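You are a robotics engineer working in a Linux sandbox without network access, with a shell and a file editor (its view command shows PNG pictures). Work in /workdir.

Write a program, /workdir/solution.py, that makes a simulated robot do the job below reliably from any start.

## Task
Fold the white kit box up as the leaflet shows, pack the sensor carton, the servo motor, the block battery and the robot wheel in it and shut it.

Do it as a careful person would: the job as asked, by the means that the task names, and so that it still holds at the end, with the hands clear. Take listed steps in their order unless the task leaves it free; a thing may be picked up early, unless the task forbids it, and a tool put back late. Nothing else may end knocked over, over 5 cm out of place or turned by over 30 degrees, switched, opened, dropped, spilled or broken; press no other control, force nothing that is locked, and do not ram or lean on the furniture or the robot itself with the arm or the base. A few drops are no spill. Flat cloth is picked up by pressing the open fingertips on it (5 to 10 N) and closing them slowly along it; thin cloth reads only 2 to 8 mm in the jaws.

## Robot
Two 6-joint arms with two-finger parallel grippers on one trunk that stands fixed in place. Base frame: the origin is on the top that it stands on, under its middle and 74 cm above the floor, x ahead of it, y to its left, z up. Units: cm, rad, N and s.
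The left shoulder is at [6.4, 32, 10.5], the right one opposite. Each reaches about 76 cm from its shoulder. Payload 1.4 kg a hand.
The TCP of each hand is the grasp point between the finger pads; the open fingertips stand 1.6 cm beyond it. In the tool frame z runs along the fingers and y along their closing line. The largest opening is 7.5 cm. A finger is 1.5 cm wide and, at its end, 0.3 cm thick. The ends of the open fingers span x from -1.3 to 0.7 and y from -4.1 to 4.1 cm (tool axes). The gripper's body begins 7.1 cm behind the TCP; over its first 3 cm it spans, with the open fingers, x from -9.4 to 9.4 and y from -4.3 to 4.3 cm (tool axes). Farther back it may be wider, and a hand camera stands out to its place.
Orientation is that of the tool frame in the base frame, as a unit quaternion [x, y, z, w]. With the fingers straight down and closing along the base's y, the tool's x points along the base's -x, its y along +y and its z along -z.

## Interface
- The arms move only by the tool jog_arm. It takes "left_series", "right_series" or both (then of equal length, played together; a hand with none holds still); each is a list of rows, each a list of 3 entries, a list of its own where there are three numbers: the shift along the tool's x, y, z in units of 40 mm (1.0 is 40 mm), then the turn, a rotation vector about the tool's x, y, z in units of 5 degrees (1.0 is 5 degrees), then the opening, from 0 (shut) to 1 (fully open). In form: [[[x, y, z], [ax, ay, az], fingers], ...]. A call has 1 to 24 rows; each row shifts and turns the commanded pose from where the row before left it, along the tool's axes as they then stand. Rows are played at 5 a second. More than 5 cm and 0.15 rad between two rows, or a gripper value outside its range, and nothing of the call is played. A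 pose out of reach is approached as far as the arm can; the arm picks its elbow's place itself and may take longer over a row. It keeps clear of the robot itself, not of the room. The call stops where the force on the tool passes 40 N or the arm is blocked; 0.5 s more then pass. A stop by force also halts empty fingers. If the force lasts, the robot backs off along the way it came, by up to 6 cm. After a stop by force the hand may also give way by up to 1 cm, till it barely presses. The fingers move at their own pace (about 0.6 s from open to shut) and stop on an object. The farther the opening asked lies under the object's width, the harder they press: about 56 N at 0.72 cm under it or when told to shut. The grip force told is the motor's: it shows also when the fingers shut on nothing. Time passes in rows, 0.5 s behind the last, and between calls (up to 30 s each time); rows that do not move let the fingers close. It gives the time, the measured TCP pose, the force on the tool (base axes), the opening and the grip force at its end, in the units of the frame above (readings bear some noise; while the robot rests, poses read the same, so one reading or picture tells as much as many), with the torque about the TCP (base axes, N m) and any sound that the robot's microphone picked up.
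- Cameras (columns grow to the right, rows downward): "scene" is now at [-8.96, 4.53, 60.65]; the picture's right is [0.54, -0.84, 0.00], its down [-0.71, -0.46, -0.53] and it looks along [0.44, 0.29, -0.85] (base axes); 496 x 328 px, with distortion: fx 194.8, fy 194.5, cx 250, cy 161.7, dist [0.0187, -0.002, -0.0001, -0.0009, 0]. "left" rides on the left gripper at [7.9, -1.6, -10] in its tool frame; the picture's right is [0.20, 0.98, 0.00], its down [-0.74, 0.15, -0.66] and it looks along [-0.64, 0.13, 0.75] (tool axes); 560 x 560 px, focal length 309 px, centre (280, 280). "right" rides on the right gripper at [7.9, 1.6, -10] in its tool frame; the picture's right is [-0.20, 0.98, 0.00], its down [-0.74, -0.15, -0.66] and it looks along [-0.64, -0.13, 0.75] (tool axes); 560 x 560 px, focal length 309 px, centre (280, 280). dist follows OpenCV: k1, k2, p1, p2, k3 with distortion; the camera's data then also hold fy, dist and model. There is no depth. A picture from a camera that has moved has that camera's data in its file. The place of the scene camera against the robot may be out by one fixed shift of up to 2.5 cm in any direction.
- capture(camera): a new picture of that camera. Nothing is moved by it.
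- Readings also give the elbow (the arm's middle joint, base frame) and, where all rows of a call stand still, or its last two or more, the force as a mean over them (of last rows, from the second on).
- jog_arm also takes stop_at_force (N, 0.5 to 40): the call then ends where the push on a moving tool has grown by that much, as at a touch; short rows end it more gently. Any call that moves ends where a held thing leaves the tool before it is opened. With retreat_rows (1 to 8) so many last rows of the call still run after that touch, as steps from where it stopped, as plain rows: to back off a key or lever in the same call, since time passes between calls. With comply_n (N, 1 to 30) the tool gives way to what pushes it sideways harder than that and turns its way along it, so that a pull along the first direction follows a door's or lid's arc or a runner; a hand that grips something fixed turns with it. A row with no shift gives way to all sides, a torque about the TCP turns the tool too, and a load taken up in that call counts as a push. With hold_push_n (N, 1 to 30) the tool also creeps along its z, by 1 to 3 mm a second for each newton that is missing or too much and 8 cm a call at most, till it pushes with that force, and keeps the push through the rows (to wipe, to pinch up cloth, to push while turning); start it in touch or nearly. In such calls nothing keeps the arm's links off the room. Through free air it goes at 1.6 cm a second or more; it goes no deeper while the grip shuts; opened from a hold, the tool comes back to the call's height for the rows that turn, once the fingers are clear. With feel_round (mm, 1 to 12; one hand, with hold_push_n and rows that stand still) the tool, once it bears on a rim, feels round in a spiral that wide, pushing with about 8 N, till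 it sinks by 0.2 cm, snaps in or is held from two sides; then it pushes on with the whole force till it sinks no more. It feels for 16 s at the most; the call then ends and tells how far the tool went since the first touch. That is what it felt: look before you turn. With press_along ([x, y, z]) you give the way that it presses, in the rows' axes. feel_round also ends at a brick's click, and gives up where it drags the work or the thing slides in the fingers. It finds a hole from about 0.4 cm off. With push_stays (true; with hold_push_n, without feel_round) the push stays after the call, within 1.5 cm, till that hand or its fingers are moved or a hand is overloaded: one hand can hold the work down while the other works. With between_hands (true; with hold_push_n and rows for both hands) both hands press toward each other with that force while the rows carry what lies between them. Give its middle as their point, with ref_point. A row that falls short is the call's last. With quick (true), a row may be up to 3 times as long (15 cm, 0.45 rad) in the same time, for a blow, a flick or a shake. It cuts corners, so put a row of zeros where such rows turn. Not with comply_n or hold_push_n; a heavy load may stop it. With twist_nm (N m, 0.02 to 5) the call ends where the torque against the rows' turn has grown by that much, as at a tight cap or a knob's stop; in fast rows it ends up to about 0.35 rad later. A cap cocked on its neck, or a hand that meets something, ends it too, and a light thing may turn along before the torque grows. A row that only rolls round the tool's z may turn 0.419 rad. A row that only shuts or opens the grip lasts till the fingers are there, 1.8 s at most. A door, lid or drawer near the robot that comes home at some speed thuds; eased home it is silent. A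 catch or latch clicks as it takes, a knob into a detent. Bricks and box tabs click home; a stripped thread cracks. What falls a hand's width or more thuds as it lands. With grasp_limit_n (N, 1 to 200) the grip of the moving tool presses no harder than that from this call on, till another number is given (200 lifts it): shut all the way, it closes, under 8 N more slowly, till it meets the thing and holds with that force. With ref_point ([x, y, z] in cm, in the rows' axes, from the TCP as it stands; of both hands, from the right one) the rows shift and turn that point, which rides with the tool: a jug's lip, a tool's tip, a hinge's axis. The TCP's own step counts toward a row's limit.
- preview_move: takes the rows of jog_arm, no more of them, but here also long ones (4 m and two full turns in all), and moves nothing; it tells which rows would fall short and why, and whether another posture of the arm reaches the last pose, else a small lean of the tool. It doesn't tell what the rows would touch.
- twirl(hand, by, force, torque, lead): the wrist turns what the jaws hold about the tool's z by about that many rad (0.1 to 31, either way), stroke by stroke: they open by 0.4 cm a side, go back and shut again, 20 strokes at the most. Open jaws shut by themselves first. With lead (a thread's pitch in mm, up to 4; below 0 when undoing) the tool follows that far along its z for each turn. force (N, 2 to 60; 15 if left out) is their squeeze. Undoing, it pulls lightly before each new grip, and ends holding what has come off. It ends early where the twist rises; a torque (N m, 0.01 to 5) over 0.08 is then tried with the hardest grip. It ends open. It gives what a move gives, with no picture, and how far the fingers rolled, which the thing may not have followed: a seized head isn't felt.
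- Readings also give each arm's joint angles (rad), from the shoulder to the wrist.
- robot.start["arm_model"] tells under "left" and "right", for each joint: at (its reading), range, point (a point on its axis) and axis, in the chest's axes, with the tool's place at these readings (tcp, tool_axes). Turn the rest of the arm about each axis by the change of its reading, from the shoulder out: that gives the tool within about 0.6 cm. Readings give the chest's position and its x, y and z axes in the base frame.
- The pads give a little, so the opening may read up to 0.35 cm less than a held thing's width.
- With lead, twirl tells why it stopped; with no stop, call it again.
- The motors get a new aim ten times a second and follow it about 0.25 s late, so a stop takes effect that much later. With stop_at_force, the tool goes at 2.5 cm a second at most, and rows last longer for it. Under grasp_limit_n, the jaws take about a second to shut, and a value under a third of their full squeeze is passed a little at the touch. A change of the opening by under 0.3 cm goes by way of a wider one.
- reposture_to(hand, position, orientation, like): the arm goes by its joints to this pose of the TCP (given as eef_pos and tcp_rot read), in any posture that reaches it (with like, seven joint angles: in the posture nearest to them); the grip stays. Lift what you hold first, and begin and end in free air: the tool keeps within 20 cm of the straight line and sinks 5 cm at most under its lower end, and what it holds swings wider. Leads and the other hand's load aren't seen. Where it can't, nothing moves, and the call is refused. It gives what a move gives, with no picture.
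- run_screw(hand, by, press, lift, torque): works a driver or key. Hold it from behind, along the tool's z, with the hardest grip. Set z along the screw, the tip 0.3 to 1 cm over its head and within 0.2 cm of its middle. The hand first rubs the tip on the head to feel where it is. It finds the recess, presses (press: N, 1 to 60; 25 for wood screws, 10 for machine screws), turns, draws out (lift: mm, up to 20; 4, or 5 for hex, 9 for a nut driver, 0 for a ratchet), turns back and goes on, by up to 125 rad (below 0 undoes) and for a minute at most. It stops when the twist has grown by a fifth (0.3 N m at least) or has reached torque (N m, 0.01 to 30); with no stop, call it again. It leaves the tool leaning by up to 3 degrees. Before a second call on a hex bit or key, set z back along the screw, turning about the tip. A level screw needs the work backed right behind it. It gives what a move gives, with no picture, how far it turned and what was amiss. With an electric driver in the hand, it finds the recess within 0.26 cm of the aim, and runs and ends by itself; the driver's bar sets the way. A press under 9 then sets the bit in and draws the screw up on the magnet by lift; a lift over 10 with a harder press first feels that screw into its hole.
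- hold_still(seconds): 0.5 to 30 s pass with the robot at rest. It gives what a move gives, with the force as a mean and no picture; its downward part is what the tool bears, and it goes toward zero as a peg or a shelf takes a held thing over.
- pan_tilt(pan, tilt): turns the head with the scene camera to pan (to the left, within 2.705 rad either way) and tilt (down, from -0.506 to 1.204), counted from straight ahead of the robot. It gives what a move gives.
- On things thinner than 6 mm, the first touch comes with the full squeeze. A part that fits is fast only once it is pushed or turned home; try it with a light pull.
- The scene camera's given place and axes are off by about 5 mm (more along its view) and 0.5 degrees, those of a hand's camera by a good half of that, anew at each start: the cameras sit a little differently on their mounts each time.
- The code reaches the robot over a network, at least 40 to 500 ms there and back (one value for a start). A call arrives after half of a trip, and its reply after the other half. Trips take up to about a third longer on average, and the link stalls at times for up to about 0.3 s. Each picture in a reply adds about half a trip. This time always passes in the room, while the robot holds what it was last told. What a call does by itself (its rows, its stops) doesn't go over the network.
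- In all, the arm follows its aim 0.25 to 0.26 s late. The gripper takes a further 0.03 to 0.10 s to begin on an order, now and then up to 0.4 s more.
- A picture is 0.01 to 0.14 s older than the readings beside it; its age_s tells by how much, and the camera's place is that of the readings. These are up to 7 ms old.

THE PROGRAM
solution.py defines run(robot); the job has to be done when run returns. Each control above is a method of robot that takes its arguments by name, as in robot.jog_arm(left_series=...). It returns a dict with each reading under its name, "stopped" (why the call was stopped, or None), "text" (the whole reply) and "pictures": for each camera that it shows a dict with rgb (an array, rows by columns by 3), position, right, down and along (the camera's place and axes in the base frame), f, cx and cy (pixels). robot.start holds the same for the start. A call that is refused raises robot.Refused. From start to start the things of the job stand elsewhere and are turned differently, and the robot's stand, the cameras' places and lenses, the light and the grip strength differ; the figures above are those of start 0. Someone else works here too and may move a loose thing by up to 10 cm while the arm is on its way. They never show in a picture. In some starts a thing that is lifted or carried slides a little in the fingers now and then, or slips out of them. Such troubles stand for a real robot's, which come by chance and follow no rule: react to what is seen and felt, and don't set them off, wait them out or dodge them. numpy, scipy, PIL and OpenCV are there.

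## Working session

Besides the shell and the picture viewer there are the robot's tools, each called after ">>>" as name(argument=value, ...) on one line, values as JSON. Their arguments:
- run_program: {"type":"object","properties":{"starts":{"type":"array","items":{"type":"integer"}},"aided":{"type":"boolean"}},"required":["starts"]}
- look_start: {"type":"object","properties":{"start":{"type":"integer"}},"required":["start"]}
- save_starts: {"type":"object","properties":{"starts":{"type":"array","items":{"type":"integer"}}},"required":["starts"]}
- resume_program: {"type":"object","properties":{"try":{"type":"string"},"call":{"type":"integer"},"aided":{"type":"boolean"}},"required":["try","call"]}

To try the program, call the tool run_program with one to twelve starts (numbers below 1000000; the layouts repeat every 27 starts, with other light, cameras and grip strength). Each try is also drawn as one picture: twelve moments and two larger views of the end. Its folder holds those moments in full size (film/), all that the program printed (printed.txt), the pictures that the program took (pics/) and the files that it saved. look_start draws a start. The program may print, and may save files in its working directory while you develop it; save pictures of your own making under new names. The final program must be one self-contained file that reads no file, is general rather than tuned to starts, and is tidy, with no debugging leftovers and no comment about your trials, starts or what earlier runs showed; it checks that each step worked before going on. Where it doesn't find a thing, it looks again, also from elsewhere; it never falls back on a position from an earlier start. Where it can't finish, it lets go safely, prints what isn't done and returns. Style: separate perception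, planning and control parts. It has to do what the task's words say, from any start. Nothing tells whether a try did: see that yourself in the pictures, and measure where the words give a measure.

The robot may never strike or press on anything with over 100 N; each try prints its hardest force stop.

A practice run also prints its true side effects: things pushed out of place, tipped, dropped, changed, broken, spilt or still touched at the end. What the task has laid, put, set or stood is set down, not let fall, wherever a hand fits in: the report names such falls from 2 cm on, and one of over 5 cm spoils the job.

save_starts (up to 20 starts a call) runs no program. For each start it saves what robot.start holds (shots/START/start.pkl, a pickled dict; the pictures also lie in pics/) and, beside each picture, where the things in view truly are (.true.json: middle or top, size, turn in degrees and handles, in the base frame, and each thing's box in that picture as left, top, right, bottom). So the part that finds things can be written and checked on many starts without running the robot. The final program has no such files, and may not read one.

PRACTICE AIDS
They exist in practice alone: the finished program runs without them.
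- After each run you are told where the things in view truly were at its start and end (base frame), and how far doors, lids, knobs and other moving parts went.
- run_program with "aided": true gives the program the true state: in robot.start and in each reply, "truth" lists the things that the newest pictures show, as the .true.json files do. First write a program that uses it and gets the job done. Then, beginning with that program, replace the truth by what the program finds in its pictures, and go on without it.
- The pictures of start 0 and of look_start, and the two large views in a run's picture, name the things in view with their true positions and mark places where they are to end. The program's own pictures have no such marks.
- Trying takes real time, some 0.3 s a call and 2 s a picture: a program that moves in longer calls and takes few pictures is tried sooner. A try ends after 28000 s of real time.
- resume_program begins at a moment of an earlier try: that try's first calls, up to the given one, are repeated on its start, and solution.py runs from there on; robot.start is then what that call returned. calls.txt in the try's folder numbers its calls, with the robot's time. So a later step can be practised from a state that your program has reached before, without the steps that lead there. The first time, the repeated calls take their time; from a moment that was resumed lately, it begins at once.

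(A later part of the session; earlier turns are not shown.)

View /workdir/view/a.png

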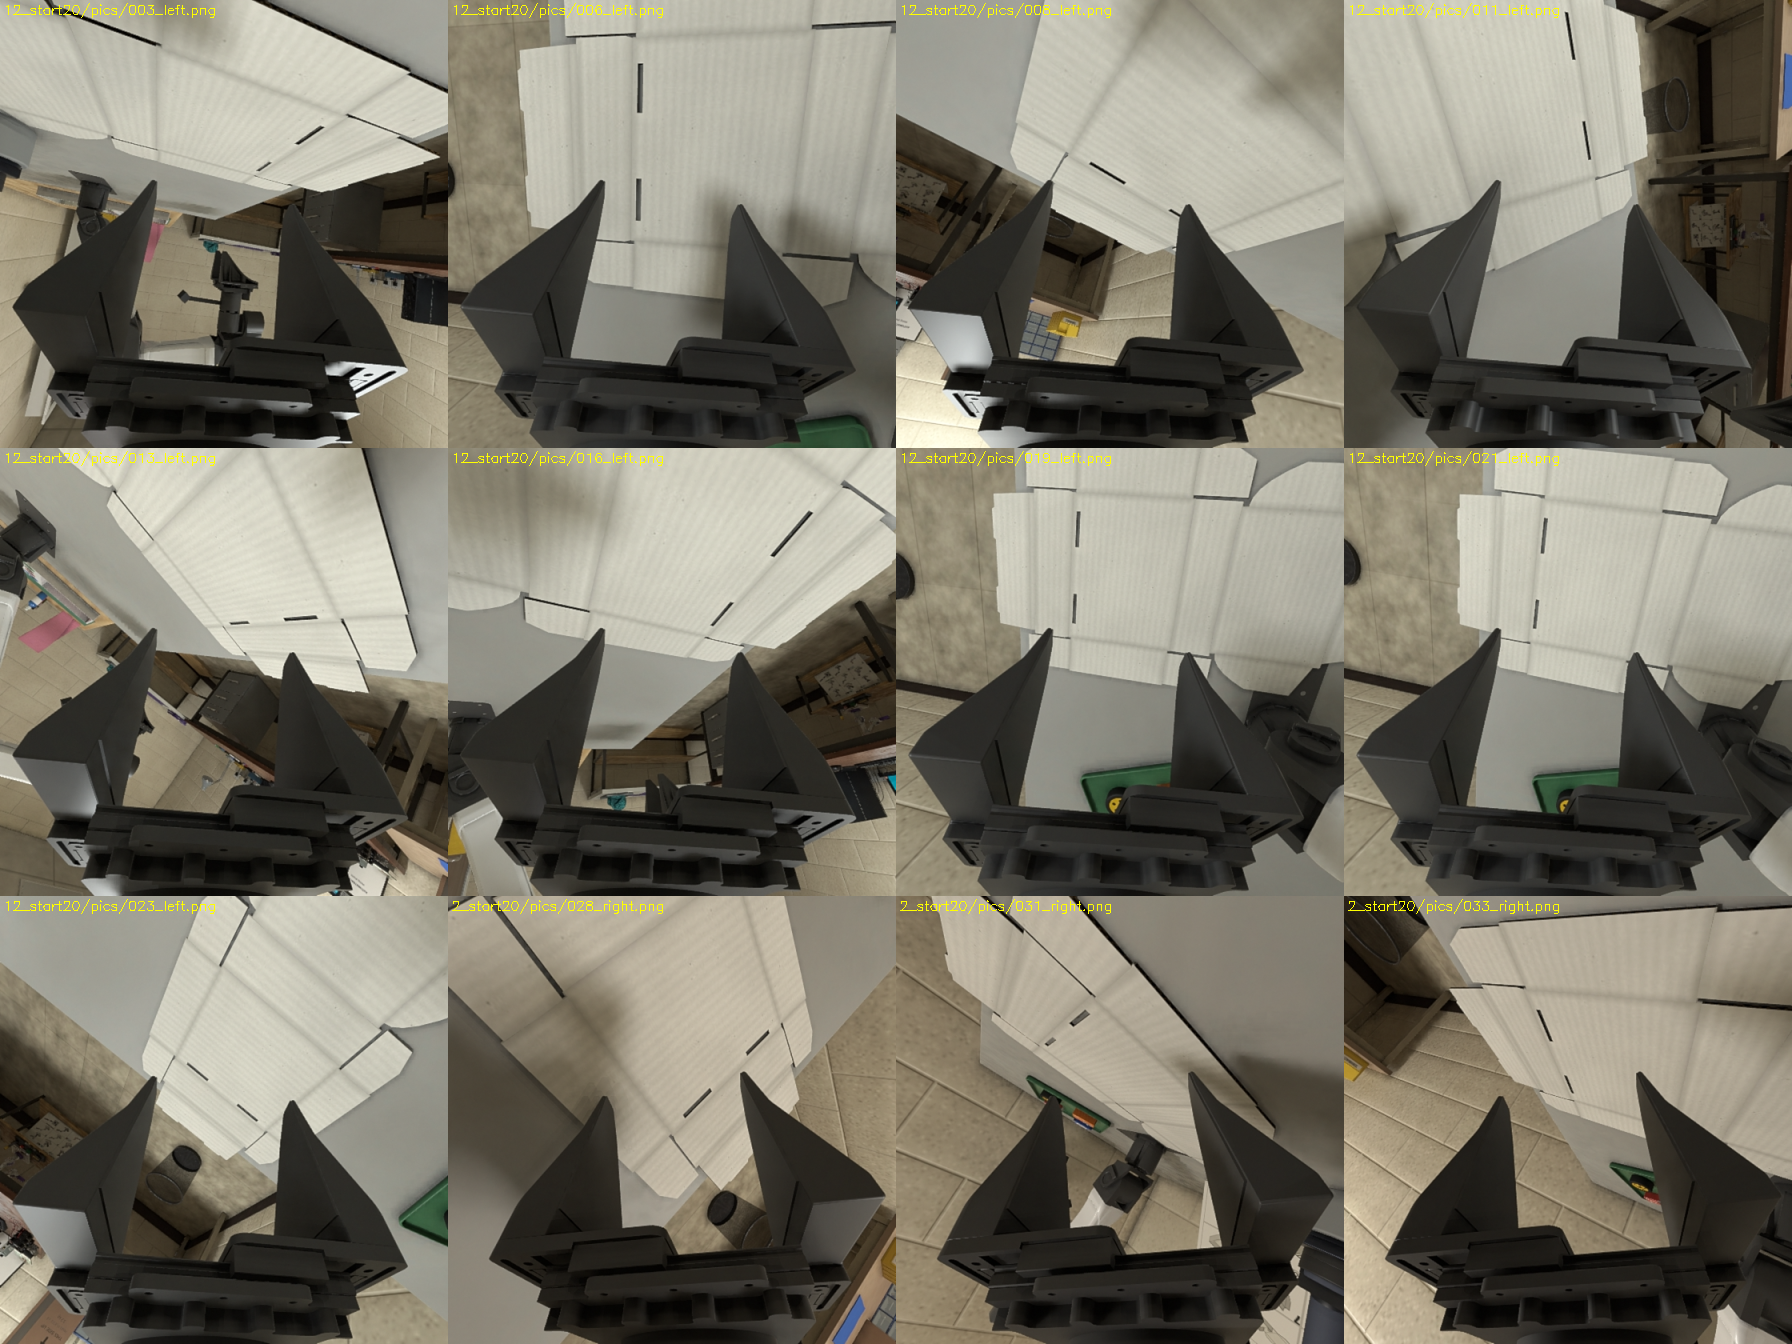

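```bash
cd /workdir; cat > tools/rect.py <<'E'
exec(open('/workdir/tools/logs.py').read())
from tools.mont import mont
def loadd(d): return pickle.load(open(f'/workdir/runs/{d}/log.pkl','rb'))
def proj(pic,P):
    C=np.c_[pic['right'],pic['down'],pic['along']]; X=(P-pic['position'])@C
    x=X[...,0]/X[...,2]; y=X[...,1]/X[...,2]
    if pic.get('dist') is not None:
        k1,k2,p1,p2,k3=pic['dist']; r2=x*x+y*y; k=1+k1*r2+k2*r2**2+k3*r2**3
        x,y=x*k+2*p1*x*y+p2*(r2+2*x*x), y*k+p1*(r2+2*y*y)+2*p2*x*y
    return np.stack([pic['f']*x+pic['cx'],pic.get('fy',pic['f'])*y+pic['cy']],-1), X[...,2]
def rect(pic,o,B,S=20,z=0.3,U=(-30,19),V=(-15,15)):
    u,v=np.meshgrid(np.arange(U[0],U[1],1/S),np.arange(V[1],V[0],-1/S))
    P=o+np.stack([u,v,u*0+z],-1)@B.T
    m,d=proj(pic,P); m[d<1]=-1
    return cv2.remap(pic['rgb'],m.astype(np.float32),None,cv2.INTER_CUBIC)[...,::-1].copy()
def tbox(r):
    for t in r['truth']:
        if t['name']=='white kit box': return np.array([*t['centre'][:2],0.]),rz(np.radians(t['yaw']-90))
E
cat > /tmp/a.py <<'E'
exec(open('/workdir/tools/rect.py').read())
L=loadd('012_start6'); o,B=tbox(L[0][2]); print(o)
ims=[]
for n,k,r in L:
    if n=='capture':
        p=r['pictures'][k['camera']]
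        if k['camera']!='scene': ims.append(rect(p,o,B,S=8))
print({k:v for k,v in p.items() if k!='rgb'})
p=L[0][2]['pictures']['left'];print({k:v for k,v in p.items() if k!='rgb'})
mont(ims,'view/a.png',4,1)
E
PYTHONPATH=. python3 /tmp/a.py
```

```text
Traceback (most recent call last):
  File "/tmp/a.py", line 1, in <module>
    exec(open('/workdir/tools/rect.py').read())
    ~~~~^^^^^^^^^^^^^^^^^^^^^^^^^^^^^^^^^^^^^^^
  File "<string>", line 1, in <module>
  File "<string>", line 2, in <module>
  File "<string>", line 1, in <module>
ModuleNotFoundError: No module named 'cv2'
```

View /workdir/view/a.png

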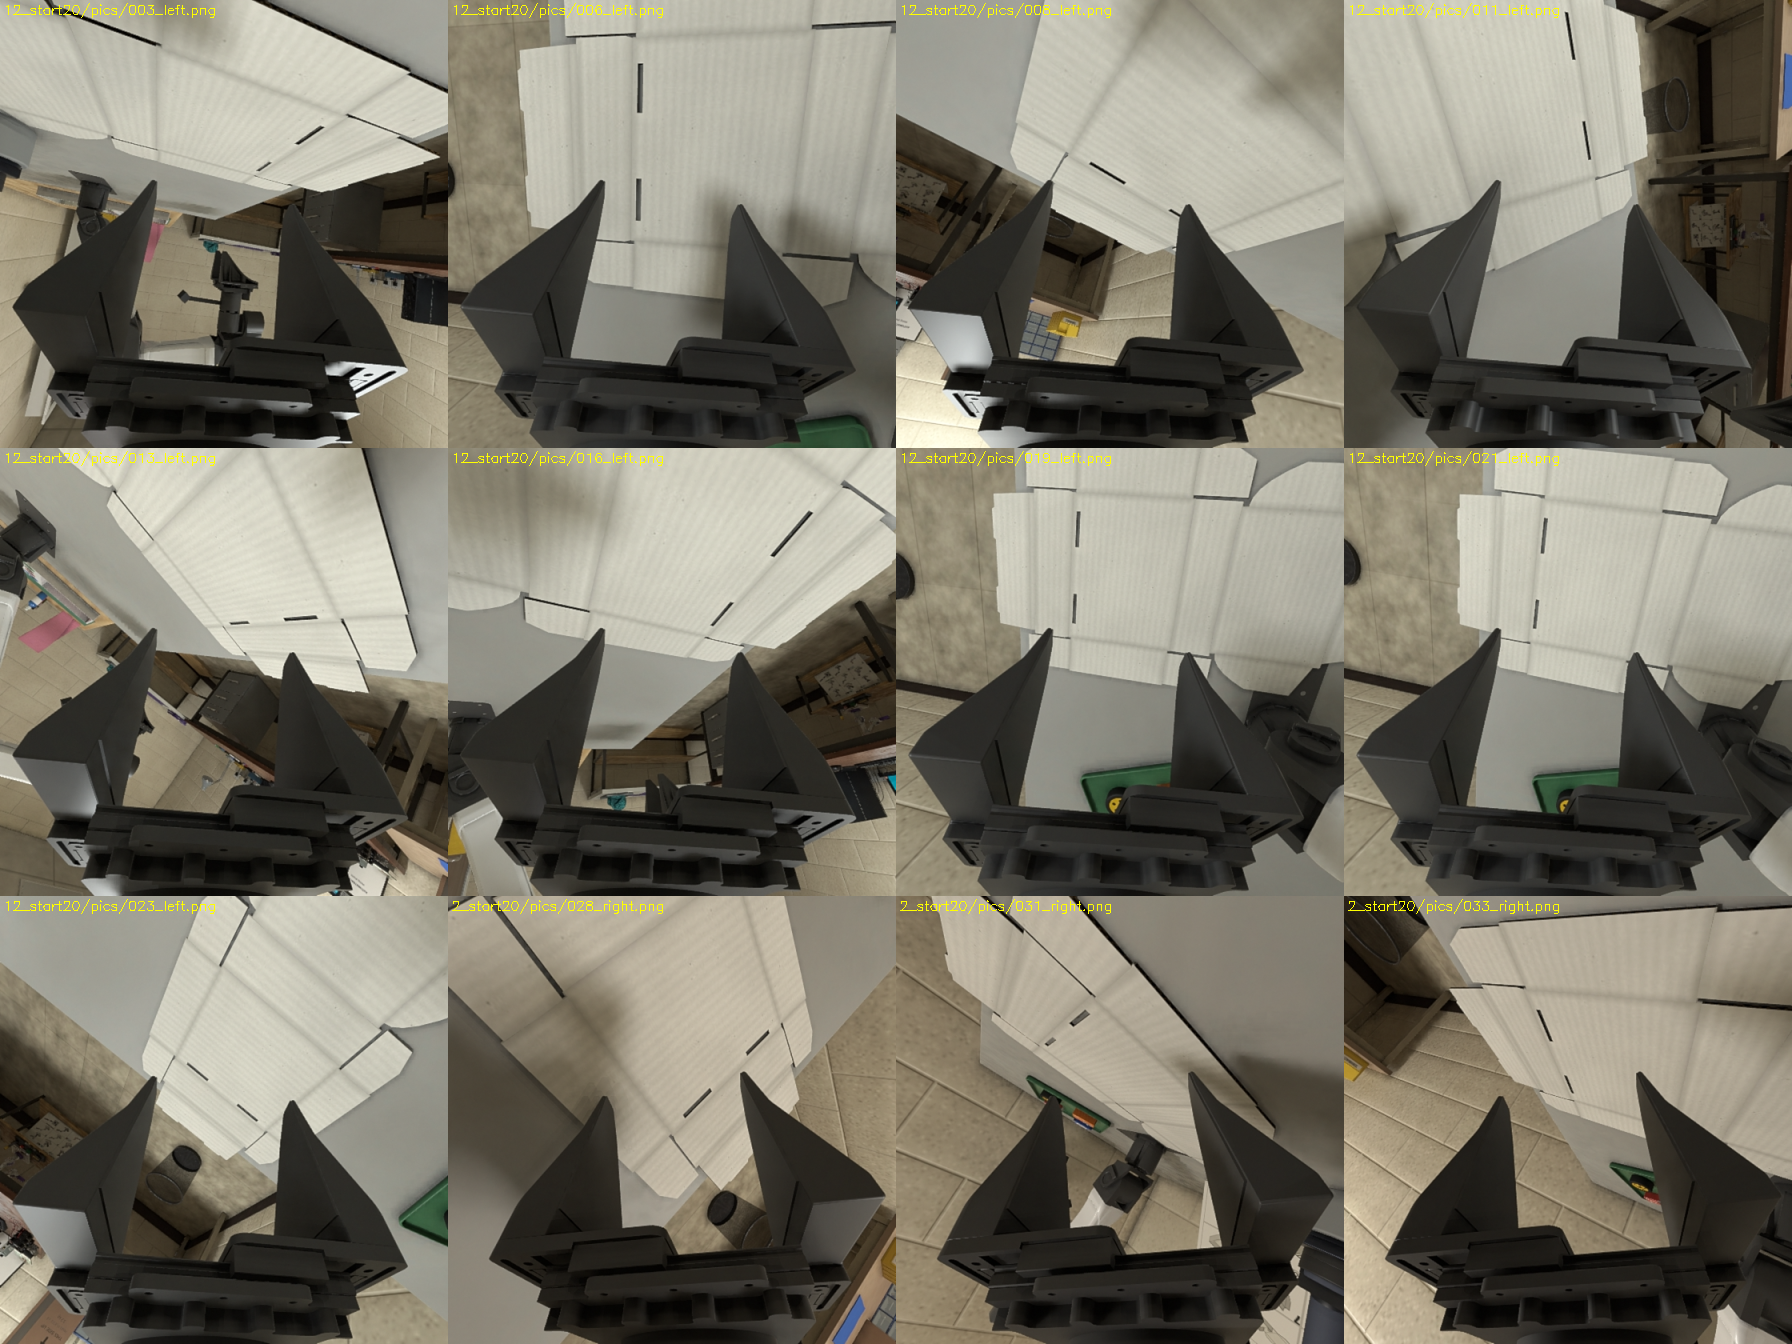

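```bash
cd /workdir; echo $PYTHONPATH; sed -i 's/^from tools.mont import mont/sys.path.insert(0,"\/workdir\/tools"); from mont import mont/' tools/rect.py; python3 /tmp/a.py
```

```text
[ 25.6 -11.7   0. ]
{'position': array([-8.18,  1.59, 60.28]), 'right': array([ 0.2 , -0.98,  0.  ]), 'down': array([-0.85, -0.17, -0.49]), 'along': array([ 0.48,  0.1 , -0.87]), 'f': 221.1, 'cx': 250.0, 'cy': 161.7, 'fy': 220.7, 'dist': array([ 0.02, -0.  , -0.  , -0.  ,  0.  ]), 'model': 'radial', 'age_s': 0.042}
{'position': array([32.24, 27.97, 21.82]), 'right': array([-0.21,  0.98, -0.01]), 'down': array([0.74, 0.16, 0.65]), 'along': array([ 0.64,  0.13, -0.76]), 'f': 308.9, 'cx': 280.0, 'cy': 280.0, 'age_s': 0.043}
```

View /workdir/view/a.png

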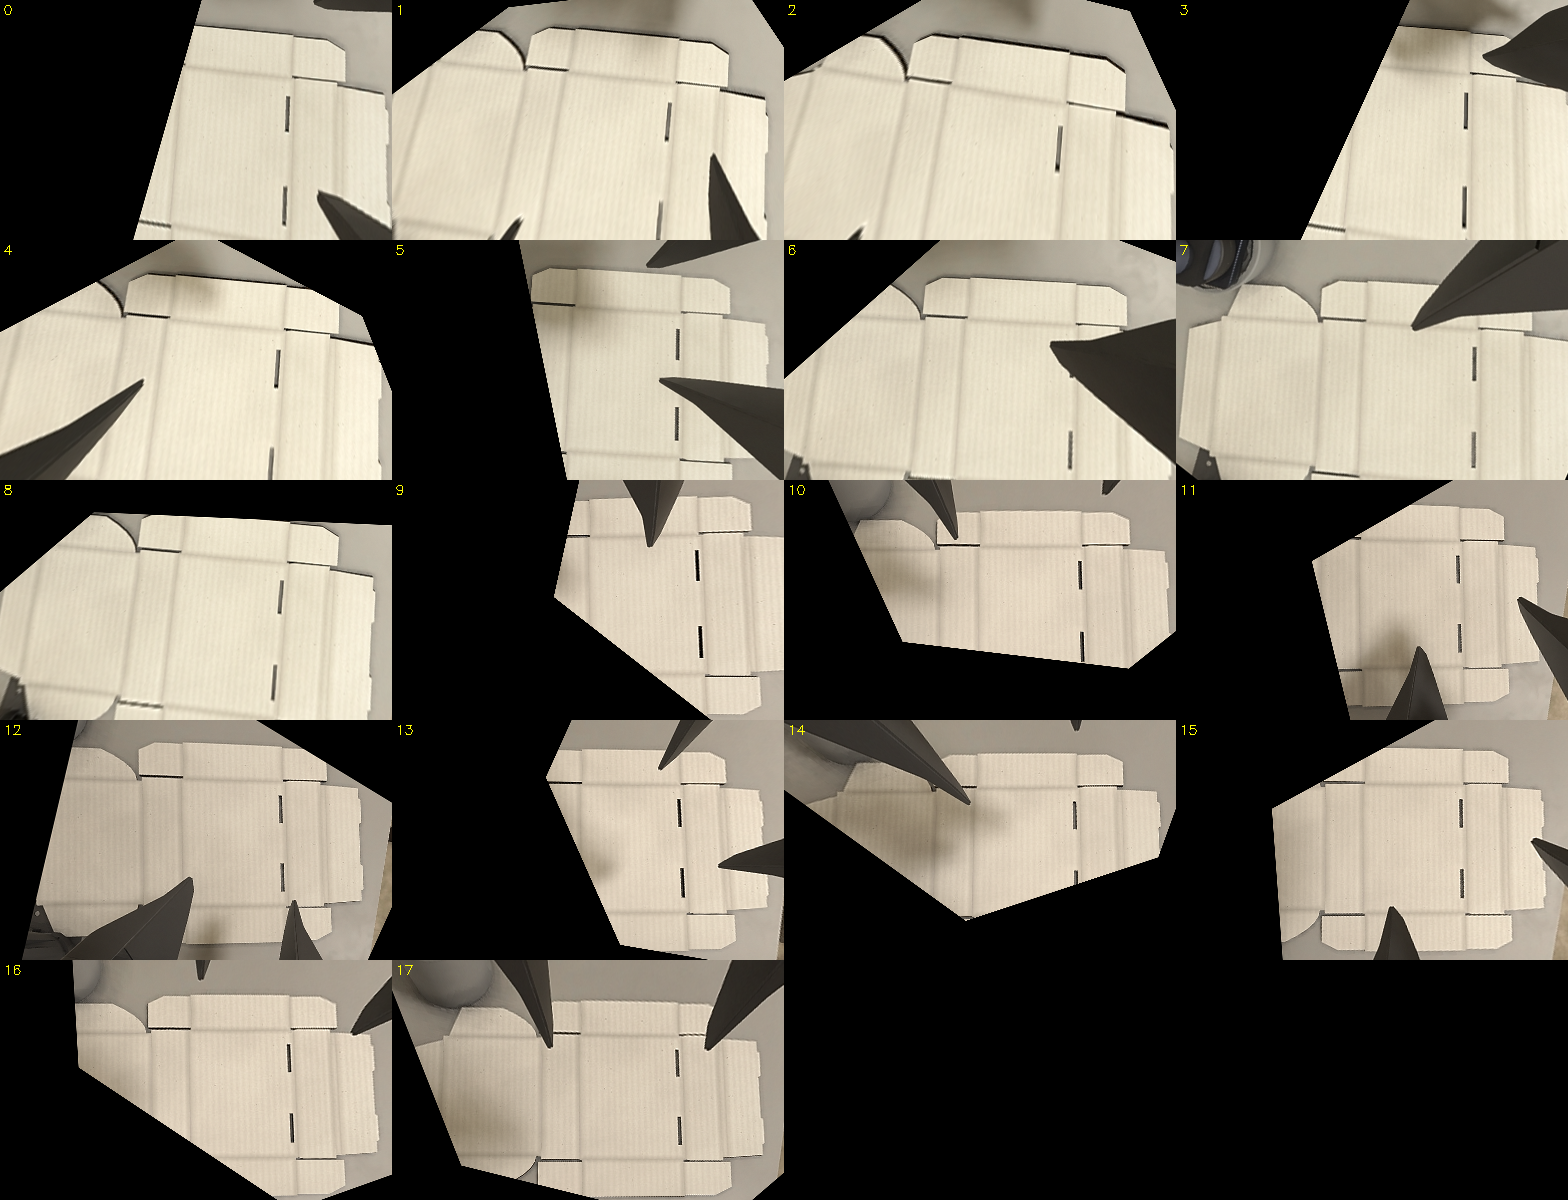

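```bash
cd /workdir; cat > /tmp/a.py <<'E'
exec(open('/workdir/tools/rect.py').read())
L=loadd('012_start6'); o,B=tbox(L[0][2]); print(o)
pics=[r['pictures'][k['camera']] for n,k,r in L if n=='capture']
im=rect(pics[17],o,B,S=30)
for u in range(-30,20,2): cv2.line(im,((u+30)*30,0),((u+30)*30,10),(0,0,255)); cv2.putText(im,str(u),((u+30)*30,24),0,0.4,(0,0,255))
for v in range(-14,15,2): cv2.line(im,(0,(15-v)*30),(10,(15-v)*30),(0,0,255)); cv2.putText(im,str(v),(12,(15-v)*30),0,0.4,(0,0,255))
cv2.imwrite('view/a.png',im)
for t in L[0][2]['truth']: print(t)
E
python3 /tmp/a.py | cut -c1-330
```

```text
[ 25.6 -11.7   0. ]
{'name': 'white kit box', 'centre': [25.6, -11.7, 0.2], 'size': [16.3, 13.3, 0.3], 'yaw': 101.0, 'tilt': 0, 'foot_top_z': [0.0, 0.3]}
{'name': 'sensor carton', 'centre': [29.9, 18.9, 1.3], 'size': [5.4, 3.6, 1.8], 'yaw': -109.0, 'tilt': 0, 'foot_top_z': [0.4, 2.2]}
{'name': 'white kit box inside', 'top': [25.5, -11.7, 0.3], 'size': [13.6, 9.6], 'yaw': 101.0}
{'name': 'servo motor', 'centre': [21.8, 22.3, 1.4], 'size': [5.4, 4.1, 2.0], 'yaw': -118.0, 'tilt': 0, 'foot_top_z': [0.4, 2.4]}
{'name': 'block battery', 'centre': [25.2, 30.4, 1.3], 'size': [4.6, 2.6, 1.7], 'yaw': -107.0, 'tilt': 0, 'foot_top_z': [0.4, 2.1]}
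{'name': 'robot wheel', 'centre': [33.1, 27.1, 1.3], 'size': [4.8, 4.8, 1.8], 'yaw': -113.0, 'tilt': 0, 'foot_top_z': [0.4, 2.2]}
{'name': 'white kit box left front ear', 'centre': [36.8, -20.2, 0.2], 'handles': [[38.8, -18.8, 0.2]], 'moves': 'turns', 'axis': [0.2, -0.98, 0.0], 'pivot': [33.9, -20.8, 0.2], 'now': -0.0, 'shut_open': [90.0, 0.0]}
{'name': 'kit tray', 'centre': [27.5, 24.6, 0.6], 'size': [20.0, 19.0, 1.2], 'yaw': -113.0, 'tilt': 0, 'foot_top_z': [0.0, 1.2]}
{'name': 'white kit box left side', 'centre': [27.7, -22.0, 0.2], 'moves': 'turns', 'axis': [-0.98, -0.2, 0.0], 'pivot': [27.3, -19.7, 0.2], 'now': -0.0, 'shut_open': [90.0, 0.0]}
{'name': 'white kit box front wall', 'centre': [34.5, -9.9, 0.2], 'moves': 'turns', 'axis': [0.2, -0.98, 0.0], 'pivot': [32.2, -10.4, 0.2], 'now': -0.0, 'shut_open': [90.0, 0.0]}
{'name': 'white kit box wall top', 'centre': [37.1, -9.4, 0.2], 'moves': 'turns', 'axis': [0.2, -0.98, 0.0], 'pivot': [36.8, -9.4, 0.2], 'now': -0.0, 'shut_open': [90.0, 0.0]}
{'name': 'white kit box inner wall', 'centre': [39.7, -8.9, 0.2], 'handles': [[41.2, -8.6, 0.2]], 'moves': 'turns', 'axis': [0.2, -0.98, 0.0], 'pivot': [37.4, -9.3, 0.2], 'now': 0.0, 'shut_open': [90.0, 0.0]}
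{'name': 'white kit box left back ear', 'centre': [18.9, -23.8, 0.2], 'handles': [[16.8, -23.2, 0.2]], 'moves': 'turns', 'axis': [-0.2, 0.98, 0.0], 'pivot': [21.5, -23.3, 0.2], 'now': 0.0, 'shut_open': [90.0, 0.0]}
{'name': 'white kit box back wall', 'centre': [16.8, -13.5, 0.2], 'moves': 'turns', 'axis': [-0.2, 0.98, 0.0], 'pivot': [19.1, -13.0, 0.2], 'now': -0.0, 'shut_open': [90.0, 0.0]}
{'name': 'white kit box right front ear', 'centre': [32.6, 0.4, 0.2], 'handles': [[34.9, 0.5, 0.2]], 'moves': 'turns', 'axis': [0.2, -0.98, 0.0], 'pivot': [29.7, -0.1, 0.2], 'now': -0.0, 'shut_open': [90.0, 0.0]}
{'name': 'white kit box left lid wing', 'centre': [10.1, -24.5, 0.2], 'handles': [[9.3, -26.0, 0.2]], 'moves': 'turns', 'axis': [-0.98, -0.2, 0.0], 'pivot': [10.0, -22.7, 0.2], 'now': 0.0, 'shut_open': [90.0, 0.0]}
```

View /workdir/view/a.png

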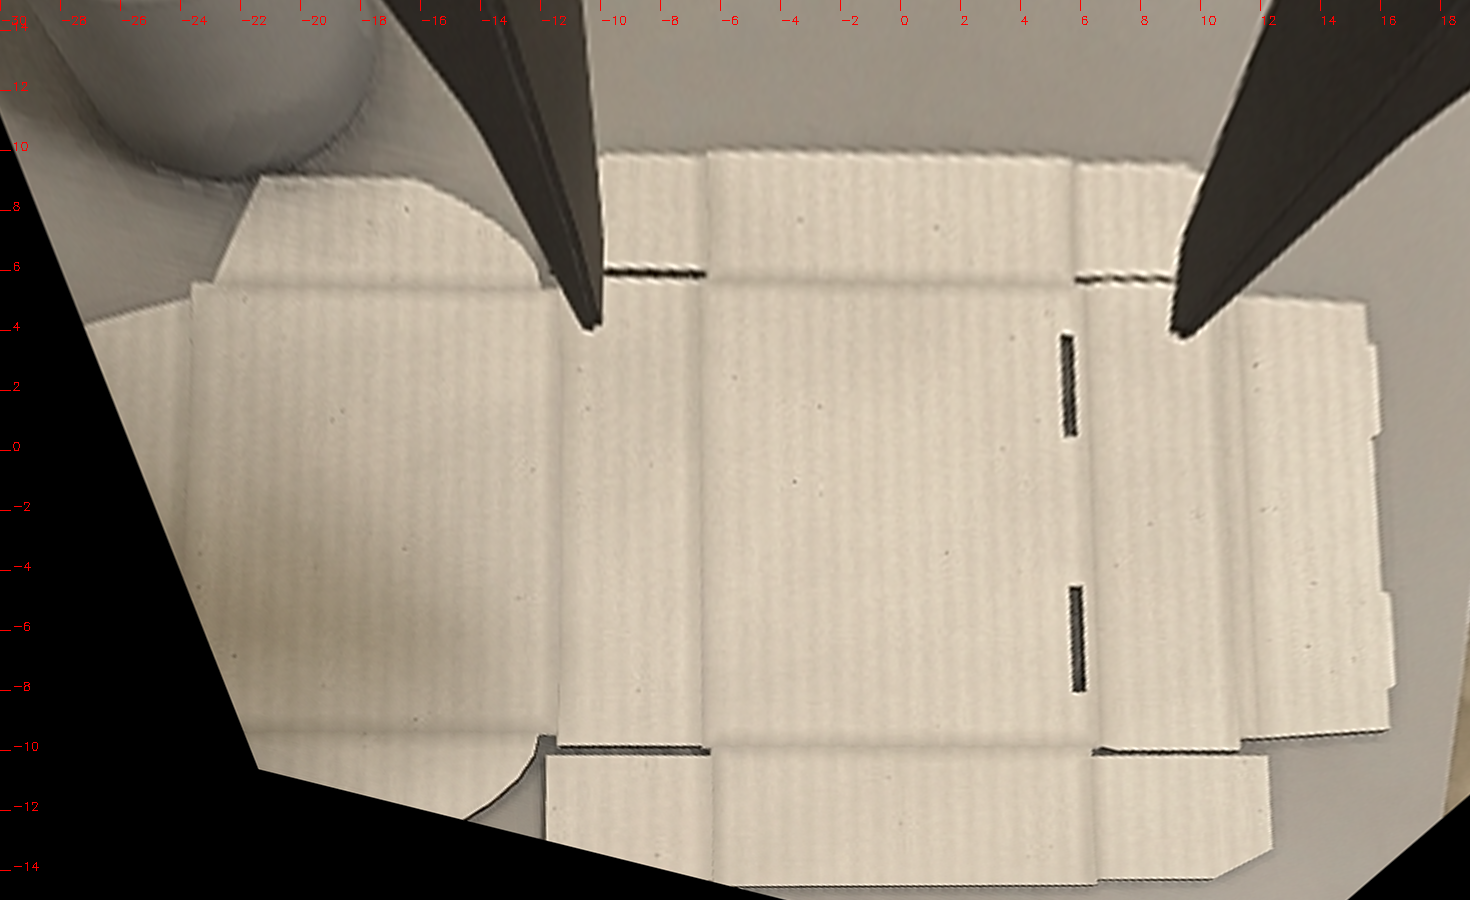

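```bash
cd /workdir; cat > tools/ba.py <<'E'
exec(open('/workdir/tools/rect.py').read())
from scipy.ndimage import map_coordinates
from scipy.optimize import least_squares
HALF=np.array([(16.4,0),(16.4,2.9),(16.7,2.9),(16.7,6.1),(16.4,6.1),(16.4,7.9),(11.35,7.9),(11.35,8.25),(7.2,8.25),(6.66,8.1),(6.33,8.1),(6.33,8.45),(12.1,8.45),(12.1,11.6),(10.3,12.7),(6.33,12.7),(6.33,12.85),(-6.33,12.85),(-6.33,12.75),(-10.0,12.75),(-11.8,11.6),(-11.8,8.45),(-6.33,8.45),(-6.33,8.15),(-11.38,8.15),(-11.38,7.8),(-12.1,7.8),(-12.15,8.3),(-12.8,9.3),(-14.3,10.5),(-16.3,11.4),(-21.4,11.4),(-23,7.8),(-23.63,7.8),(-23.63,7.35),(-27.5,6.3),(-27.5,0)])
SLOT=np.array([(5.78,2.7),(5.78,6.2),(6.2,6.2),(6.2,2.7),(5.78,2.7)])
def segs(H=HALF,S=SLOT):
    out=[]
    for poly in (H,S):
        for a,b in zip(poly,poly[1:]):
            out.append((a,b)); out.append((b*[1,-1],a*[1,-1]))
    return out
def samples(sg,step=0.4):
    P=[];T=[];I=[]
    for i,(a,b) in enumerate(sg):
        L=np.linalg.norm(b-a)
        if L<0.6: continue
        n=int(L/step)
        for t in (np.arange(n)+.5)/n: P.append([*(a+(b-a)*t),.3]); T.append([*((b-a)/L),0]); I.append(i)
    return np.array(P),np.array(T),np.array(I)
def finger_mask(pic):
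    g=pic['rgb'].max(2); m=(g<95).astype(np.uint8); m=cv2.morphologyEx(m,cv2.MORPH_OPEN,np.ones((7,7)))
    m[:205]=0; m[420:]=1
    return cv2.dilate(m,np.ones((13,13)))>0
def prj(C,c,P,f=308.9):
    X=(P-c)@C; return X[:,:2]/np.maximum(X[:,2:],1)*f+280
def fit(pic,C,c,P,T,verbose=False):
    g=np.log(pic['rgb'].astype(np.float32).mean(2)+20); bad=finger_mask(pic); f=pic['f']
    N=np.c_[T[:,1],-T[:,0],T[:,2]]
    def geo(C,c):
        m=prj(C,c,P,f); t=prj(C,c,P+T*.05,f)-m; t/=np.linalg.norm(t,axis=1)[:,None]+1e-9
        n=np.c_[-t[:,1],t[:,0]]; n*=np.sign(((prj(C,c,P+N*.05,f)-m)*n).sum(1))[:,None]
        ok=(m>3).all(1)&(m<556).all(1)&(((P-c)@C)[:,2]>3); i=np.clip(m,0,559).astype(int); ok&=~bad[i[:,1],i[:,0]]
        return m,n,ok
    gb=cv2.GaussianBlur(g,(0,0),3); gx=cv2.Sobel(gb,cv2.CV_32F,1,0)/8; gy=cv2.Sobel(gb,cv2.CV_32F,0,1)/8; gx[bad]=0; gy[bad]=0
    cands=[]
    for dz in (-2,-1,0,1,2):
      for a in np.radians(np.arange(-6,6.1,2)):
        for b in np.radians(np.arange(-8,8.1,1)):
            for e in np.radians(np.arange(-8,8.1,1)):
                C2=C@rx(b)@ry(e)@rz(a); c2=c+[0,0,dz]
                m=prj(C2,c2,P[::4],f)
                if b==e and abs(b)>.139 and b<0: n0=geo(C@rz(a),c2)[1][::4]
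                i=np.clip(m,0,559).astype(int); ok=(m>0).all(1)&(m<559).all(1)
                s=-(gx[i[:,1],i[:,0]]*n0[:,0]+gy[i[:,1],i[:,0]]*n0[:,1])
                cands.append((np.tanh(s[ok]/.015).sum(),C2,c2))
    cands.sort(key=lambda x:-x[0]); g1=cv2.GaussianBlur(g,(0,0),.8); lin=cv2.GaussianBlur(pic['rgb'].astype(np.float32).mean(2),(0,0),.7); best=None
    for _,C2,c2 in cands[:6]:
        for rng in (14,10,7,5,4,3,3,2):
            m,n,ok=geo(C2,c2); s=np.arange(-rng,rng+.01,.5)
            Q=m[ok,None]+n[ok,None]*s[None,:,None]; v=map_coordinates(lin,[Q[...,1],Q[...,0]],order=1,mode='nearest')
            d=-(v[:,2:]-v[:,:-2]); j=(d*np.exp(-.5*(s[1:-1]/rng)**2)).argmax(1); r=np.arange(len(j)); j=np.clip(j,1,d.shape[1]-2)
            a,b,e=d[r,j-1],d[r,j],d[r,j+1]; off=s[1:-1][j]+.25*np.clip((a-e)/(a-2*b+e-1e-6),-2,2); good=b>3
            M=(m[ok]+n[ok]*off[:,None])[good]; nn=n[ok][good]; idx=np.where(ok)[0][good]
            def res(x): return ((prj(C2@Rot.from_rotvec(x[:3]).as_matrix(),c2+x[3:],P[idx],f)-M)*nn).sum(1)
            x=least_squares(res,np.zeros(6),loss='cauchy',f_scale=rng/4,x_scale=[.01]*3+[.3]*3,max_nfev=8).x; e=res(x)
            C2=C2@Rot.from_rotvec(x[:3]).as_matrix(); c2=c2+x[3:]
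        sc=(np.abs(e)<1).sum()
        if best is None or sc>best[0]: best=(sc,C2,c2,M,nn,idx,e,ok.sum())
    return best
E
cat > /tmp/a.py <<'E'
exec(open('/workdir/tools/ba.py').read())
P,T,I=samples(segs()); out=[]; ims=[]
for d in ('012_start6','012_start12','012_start20'):
    L=loadd(d); o,B=tbox(L[0][2]); last=None
    for n,k,r in L:
        if n=='jog_arm': last=r
        if n=='capture' and k['camera']!='scene':
            p=r['pictures'][k['camera']]; C=B.T@Rot.from_matrix(np.c_[p['right'],p['down'],p['along']]).as_matrix(); c=B.T@(p['position']-o)
            sc,C2,c2,M,nn,idx,e,nok=fit(p,C,c,P,T)
            print(d,k['camera'],sc,nok,(B@(c2-c)).round(2),np.degrees(B@Rot.from_matrix(C2@C.T).as_rotvec()).round(1),np.median(abs(e)).round(2))
            out.append(dict(d=d,h=k['camera'],pic=p,C=C2,c=c2,M=M,nn=nn,idx=idx,e=e,r=last,o=o,B=B,ok=sc/nok))
pickle.dump(out,open('/tmp/fits.pkl','wb'))
E
time python3 /tmp/a.py
```

```text
012_start6 left 228 246 [ 0.8  -0.39  0.01] [3.9 4.7 2.6] 0.23
012_start6 left 296 342 [-0.31  0.64  0.28] [5.1 2.9 3.5] 0.31
012_start6 left 360 402 [-0.26  0.98 -0.43] [4.4 3.5 3.6] 0.31
012_start6 left 200 210 [ 0.45 -0.17 -0.03] [4.4 3.9 2.7] 0.23
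012_start6 left 322 371 [-0.01  1.18 -0.63] [4.  2.1 4. ] 0.32
012_start6 left 197 246 [ 0.93 -0.34 -0.98] [4.9 0.9 3.6] 0.23
012_start6 left 308 340 [ 0.1  -0.29  0.42] [6.1 2.3 2.5] 0.3
012_start6 left 330 407 [ 1.28 -0.56 -1.33] [4.2 4.1 2.4] 0.33
012_start6 left 327 372 [-0.44  0.53 -0.09] [4.2 2.5 4.1] 0.33
012_start6 right 183 213 [-0.43  0.   -0.54] [ 1.3  2.1 -0.2] 0.26
012_start6 right 184 199 [-0.46  0.28 -0.74] [2.6 1.1 0.8] 0.2
012_start6 right 164 202 [-0.48 -0.49  0.07] [ 2.2 -2.2 -0.9] 0.31
012_start6 right 236 271 [-0.54 -0.81  0.12] [ 2.3 -2.7 -1. ] 0.21
012_start6 right 194 226 [-0.3   0.02 -0.37] [ 2.6 -0.   0.1] 0.25
012_start6 right 146 165 [-0.53  0.11 -0.84] [ 3.5  0.5 -0.6] 0.3
012_start6 right 262 293 [-0.59 -0.1   0.3 ] [ 2.1 -0.8  0.1] 0.38
012_start6 right 249 279 [-0.34  0.16 -0.67] [3.1 0.5 0.1] 0.26
012_start6 right 260 304 [-0.63  0.34 -0.75] [ 3.3 -0.4 -0.4] 0.34
012_start12 left 224 247 [ 1.16 -0.11 -0.08] [2.3 4.4 2. ] 0.29
012_start12 left 251 271 [ 0.52  0.38 -0.24] [3.1 2.7 2.5] 0.26
012_start12 left 201 230 [ 1.17  0.15 -0.75] [3.4 2.8 2.6] 0.32
012_start12 left 221 234 [ 0.7   0.01 -0.04] [3.3 3.7 1.9] 0.24
012_start12 left 238 267 [ 1.47  0.08 -0.63] [3.  4.  2.2] 0.33
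012_start12 left 178 206 [ 1.67  0.2  -1.03] [3.  3.6 2.5] 0.2
012_start12 left 330 379 [-0.3   0.51 -1.02] [2.7 3.8 2. ] 0.36
012_start12 left 376 422 [ 0.17  0.36 -0.58] [2.5 2.3 2.6] 0.26
012_start12 left 333 348 [ 0.58 -0.16  0.09] [2.6 3.8 1.9] 0.28
012_start12 right 152 196 [ 0.63  0.33 -0.75] [ 1.  -1.1  1.7] 0.33
012_start12 right 157 171 [ 0.32 -0.32 -0.16] [-0.7  0.8  0.8] 0.2
012_start12 right 192 228 [ 0.1  -0.18 -0.47] [ 0.4 -0.6  1.7] 0.33
012_start12 right 121 137 [ 0.11 -0.23 -0.79] [ 0.7 -1.6  1.6] 0.18
012_start12 right 187 204 [ 0.53  0.41 -0.24] [-0.6 -0.4  1.8] 0.37
012_start12 right 162 202 [-0.17 -0.09 -0.43] [-0.7  0.3  1.7] 0.2
012_start12 right 202 230 [-0.28  0.55 -0.28] [-0.9 -1.3  1.1] 0.31
012_start12 right 235 251 [ 0.56  0.57 -0.16] [-0.7 -0.   2.1] 0.37
012_start12 right 245 299 [ 0.5  -0.27 -0.44] [-0.  -0.5  2.1] 0.28
012_start20 left 264 276 [-0.41  0.67 -0.06] [ 2.2 -5.4 -0.7] 0.23
012_start20 left 167 190 [-1.67 -0.57 -0.2 ] [ 2.7 -5.1 -0.5] 0.37
012_start20 left 118 126 [-1.37 -0.68 -0.1 ] [-2.4 -4.8 -0.4] 0.17
012_start20 left 170 177 [-1.73 -0.15 -0.64] [-4.3 -1.  -1.3] 0.18
012_start20 left 238 256 [-0.68  0.49 -0.93] [ 1.9 -5.5 -1.3] 0.23
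012_start20 left 211 227 [-0.62 -0.31 -0.37] [-2.6 -4.2 -0.9] 0.2
012_start20 left 227 256 [-1.69 -0.74 -0.05] [ 2.7 -5.3 -0.8] 0.34
012_start20 left 238 278 [-1.38 -0.27  0.2 ] [ 1.5 -5.  -0.4] 0.29
012_start20 left 269 297 [-1.38 -0.16 -0.65] [-0.3 -5.4 -0.3] 0.3
012_start20 right 186 220 [ 0.67  0.03 -0.58] [-3.   0.3  0.3] 0.34
012_start20 right 254 267 [ 0.83 -0.27 -0.41] [-2.7  0.1  0.5] 0.27
012_start20 right 230 263 [ 1.   -0.67  0.19] [-3.  -0.8  0.8] 0.32
012_start20 right 272 305 [ 0.89 -0.48  0.14] [-3.  -0.5  1. ] 0.32
012_start20 right 221 242 [ 0.49 -0.39 -0.51] [-2.9 -0.3  0.2] 0.31
012_start20 right 136 176 [ 0.67  0.34 -0.71] [-2.8  0.7  0.1] 0.29
012_start20 right 344 381 [ 0.7  -0.58 -0.18] [-2.5 -0.7  0.4] 0.27
012_start20 right 307 337 [ 0.65 -0.11 -0.03] [-3.  -0.1  0.9] 0.31
012_start20 right 334 362 [ 0.41 -0.31 -0.09] [-2.1  0.1  0.8] 0.31
real	2m38.774s
user	2m36.278s
sys	0m0.800s
```

```bash
cd /workdir; cat > /tmp/b.py <<'E'
exec(open('/workdir/tools/ba.py').read())
F=pickle.load(open('/tmp/fits.pkl','rb'))
S=30; acc=0; W=0
for f in F:
    p=dict(f['pic']); p['position']=f['c']; p['right'],p['down'],p['along']=f['C'].T
    im=rect(p,np.zeros(3),np.eye(3),S=S).astype(np.float32)
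    q=dict(p); q['rgb']=np.dstack([(~finger_mask(p)).astype(np.float32)]*3); m=rect(q,np.zeros(3),np.eye(3),S=S)[...,0]>.95
    u,v=np.meshgrid(np.arange(-30,19,1/S),np.arange(15,-15,-1/S)); d=np.sqrt((u-f['c'][0])**2+(v-f['c'][1])**2+f['c'][2]**2)
    w=m*(f['c'][2]/d**2*20)**6*(im.mean(2)>5)
    im=im/np.median(im[m&(abs(u)<6)&(abs(v)<8)],axis=0)*200
    acc=acc+im*w[...,None]; W=W+w
acc=acc+acc[::-1]; W=W+W[::-1]
im=acc/(W[...,None]+1e-30); im=np.clip((im-120)*2.5,0,255).astype(np.uint8)[:470].copy()
im=cv2.resize(im,None,fx=2,fy=2,interpolation=cv2.INTER_CUBIC); S=60
px=lambda p:(int(((p[0]+30)*S+.5)*8),int(((15-p[1])*S-.5)*8))
for a in list(HALF)+list(SLOT): cv2.circle(im,px(a),16,(0,0,255),-1,16,3)
for u in (6.66,11.35,12.03,-6.66,-11.38,-23.63): cv2.line(im,px((u,0)),px((u,2)),(255,0,0),1,16,3)
for a,b in (((-2,8.15),(2,8.15)),((-19,7.7),(-16,7.7)),((6.3,10),(6.3,11)),((-6.33,10),(-6.33,11))): cv2.line(im,px(a),px(b),(255,0,0),1,16,3)
for u in range(-30,20,1): cv2.line(im,((u+30)*S,0),((u+30)*S,10),(0,0,255)); cv2.putText(im,str(u),((u+30)*S,24),0,0.5,(0,255,255))
cv2.imwrite('view/a.png',im[:,:1400]); cv2.imwrite('view/b.png',im[:,1400:])
E
python3 /tmp/b.py
```

```text
(no output)
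```

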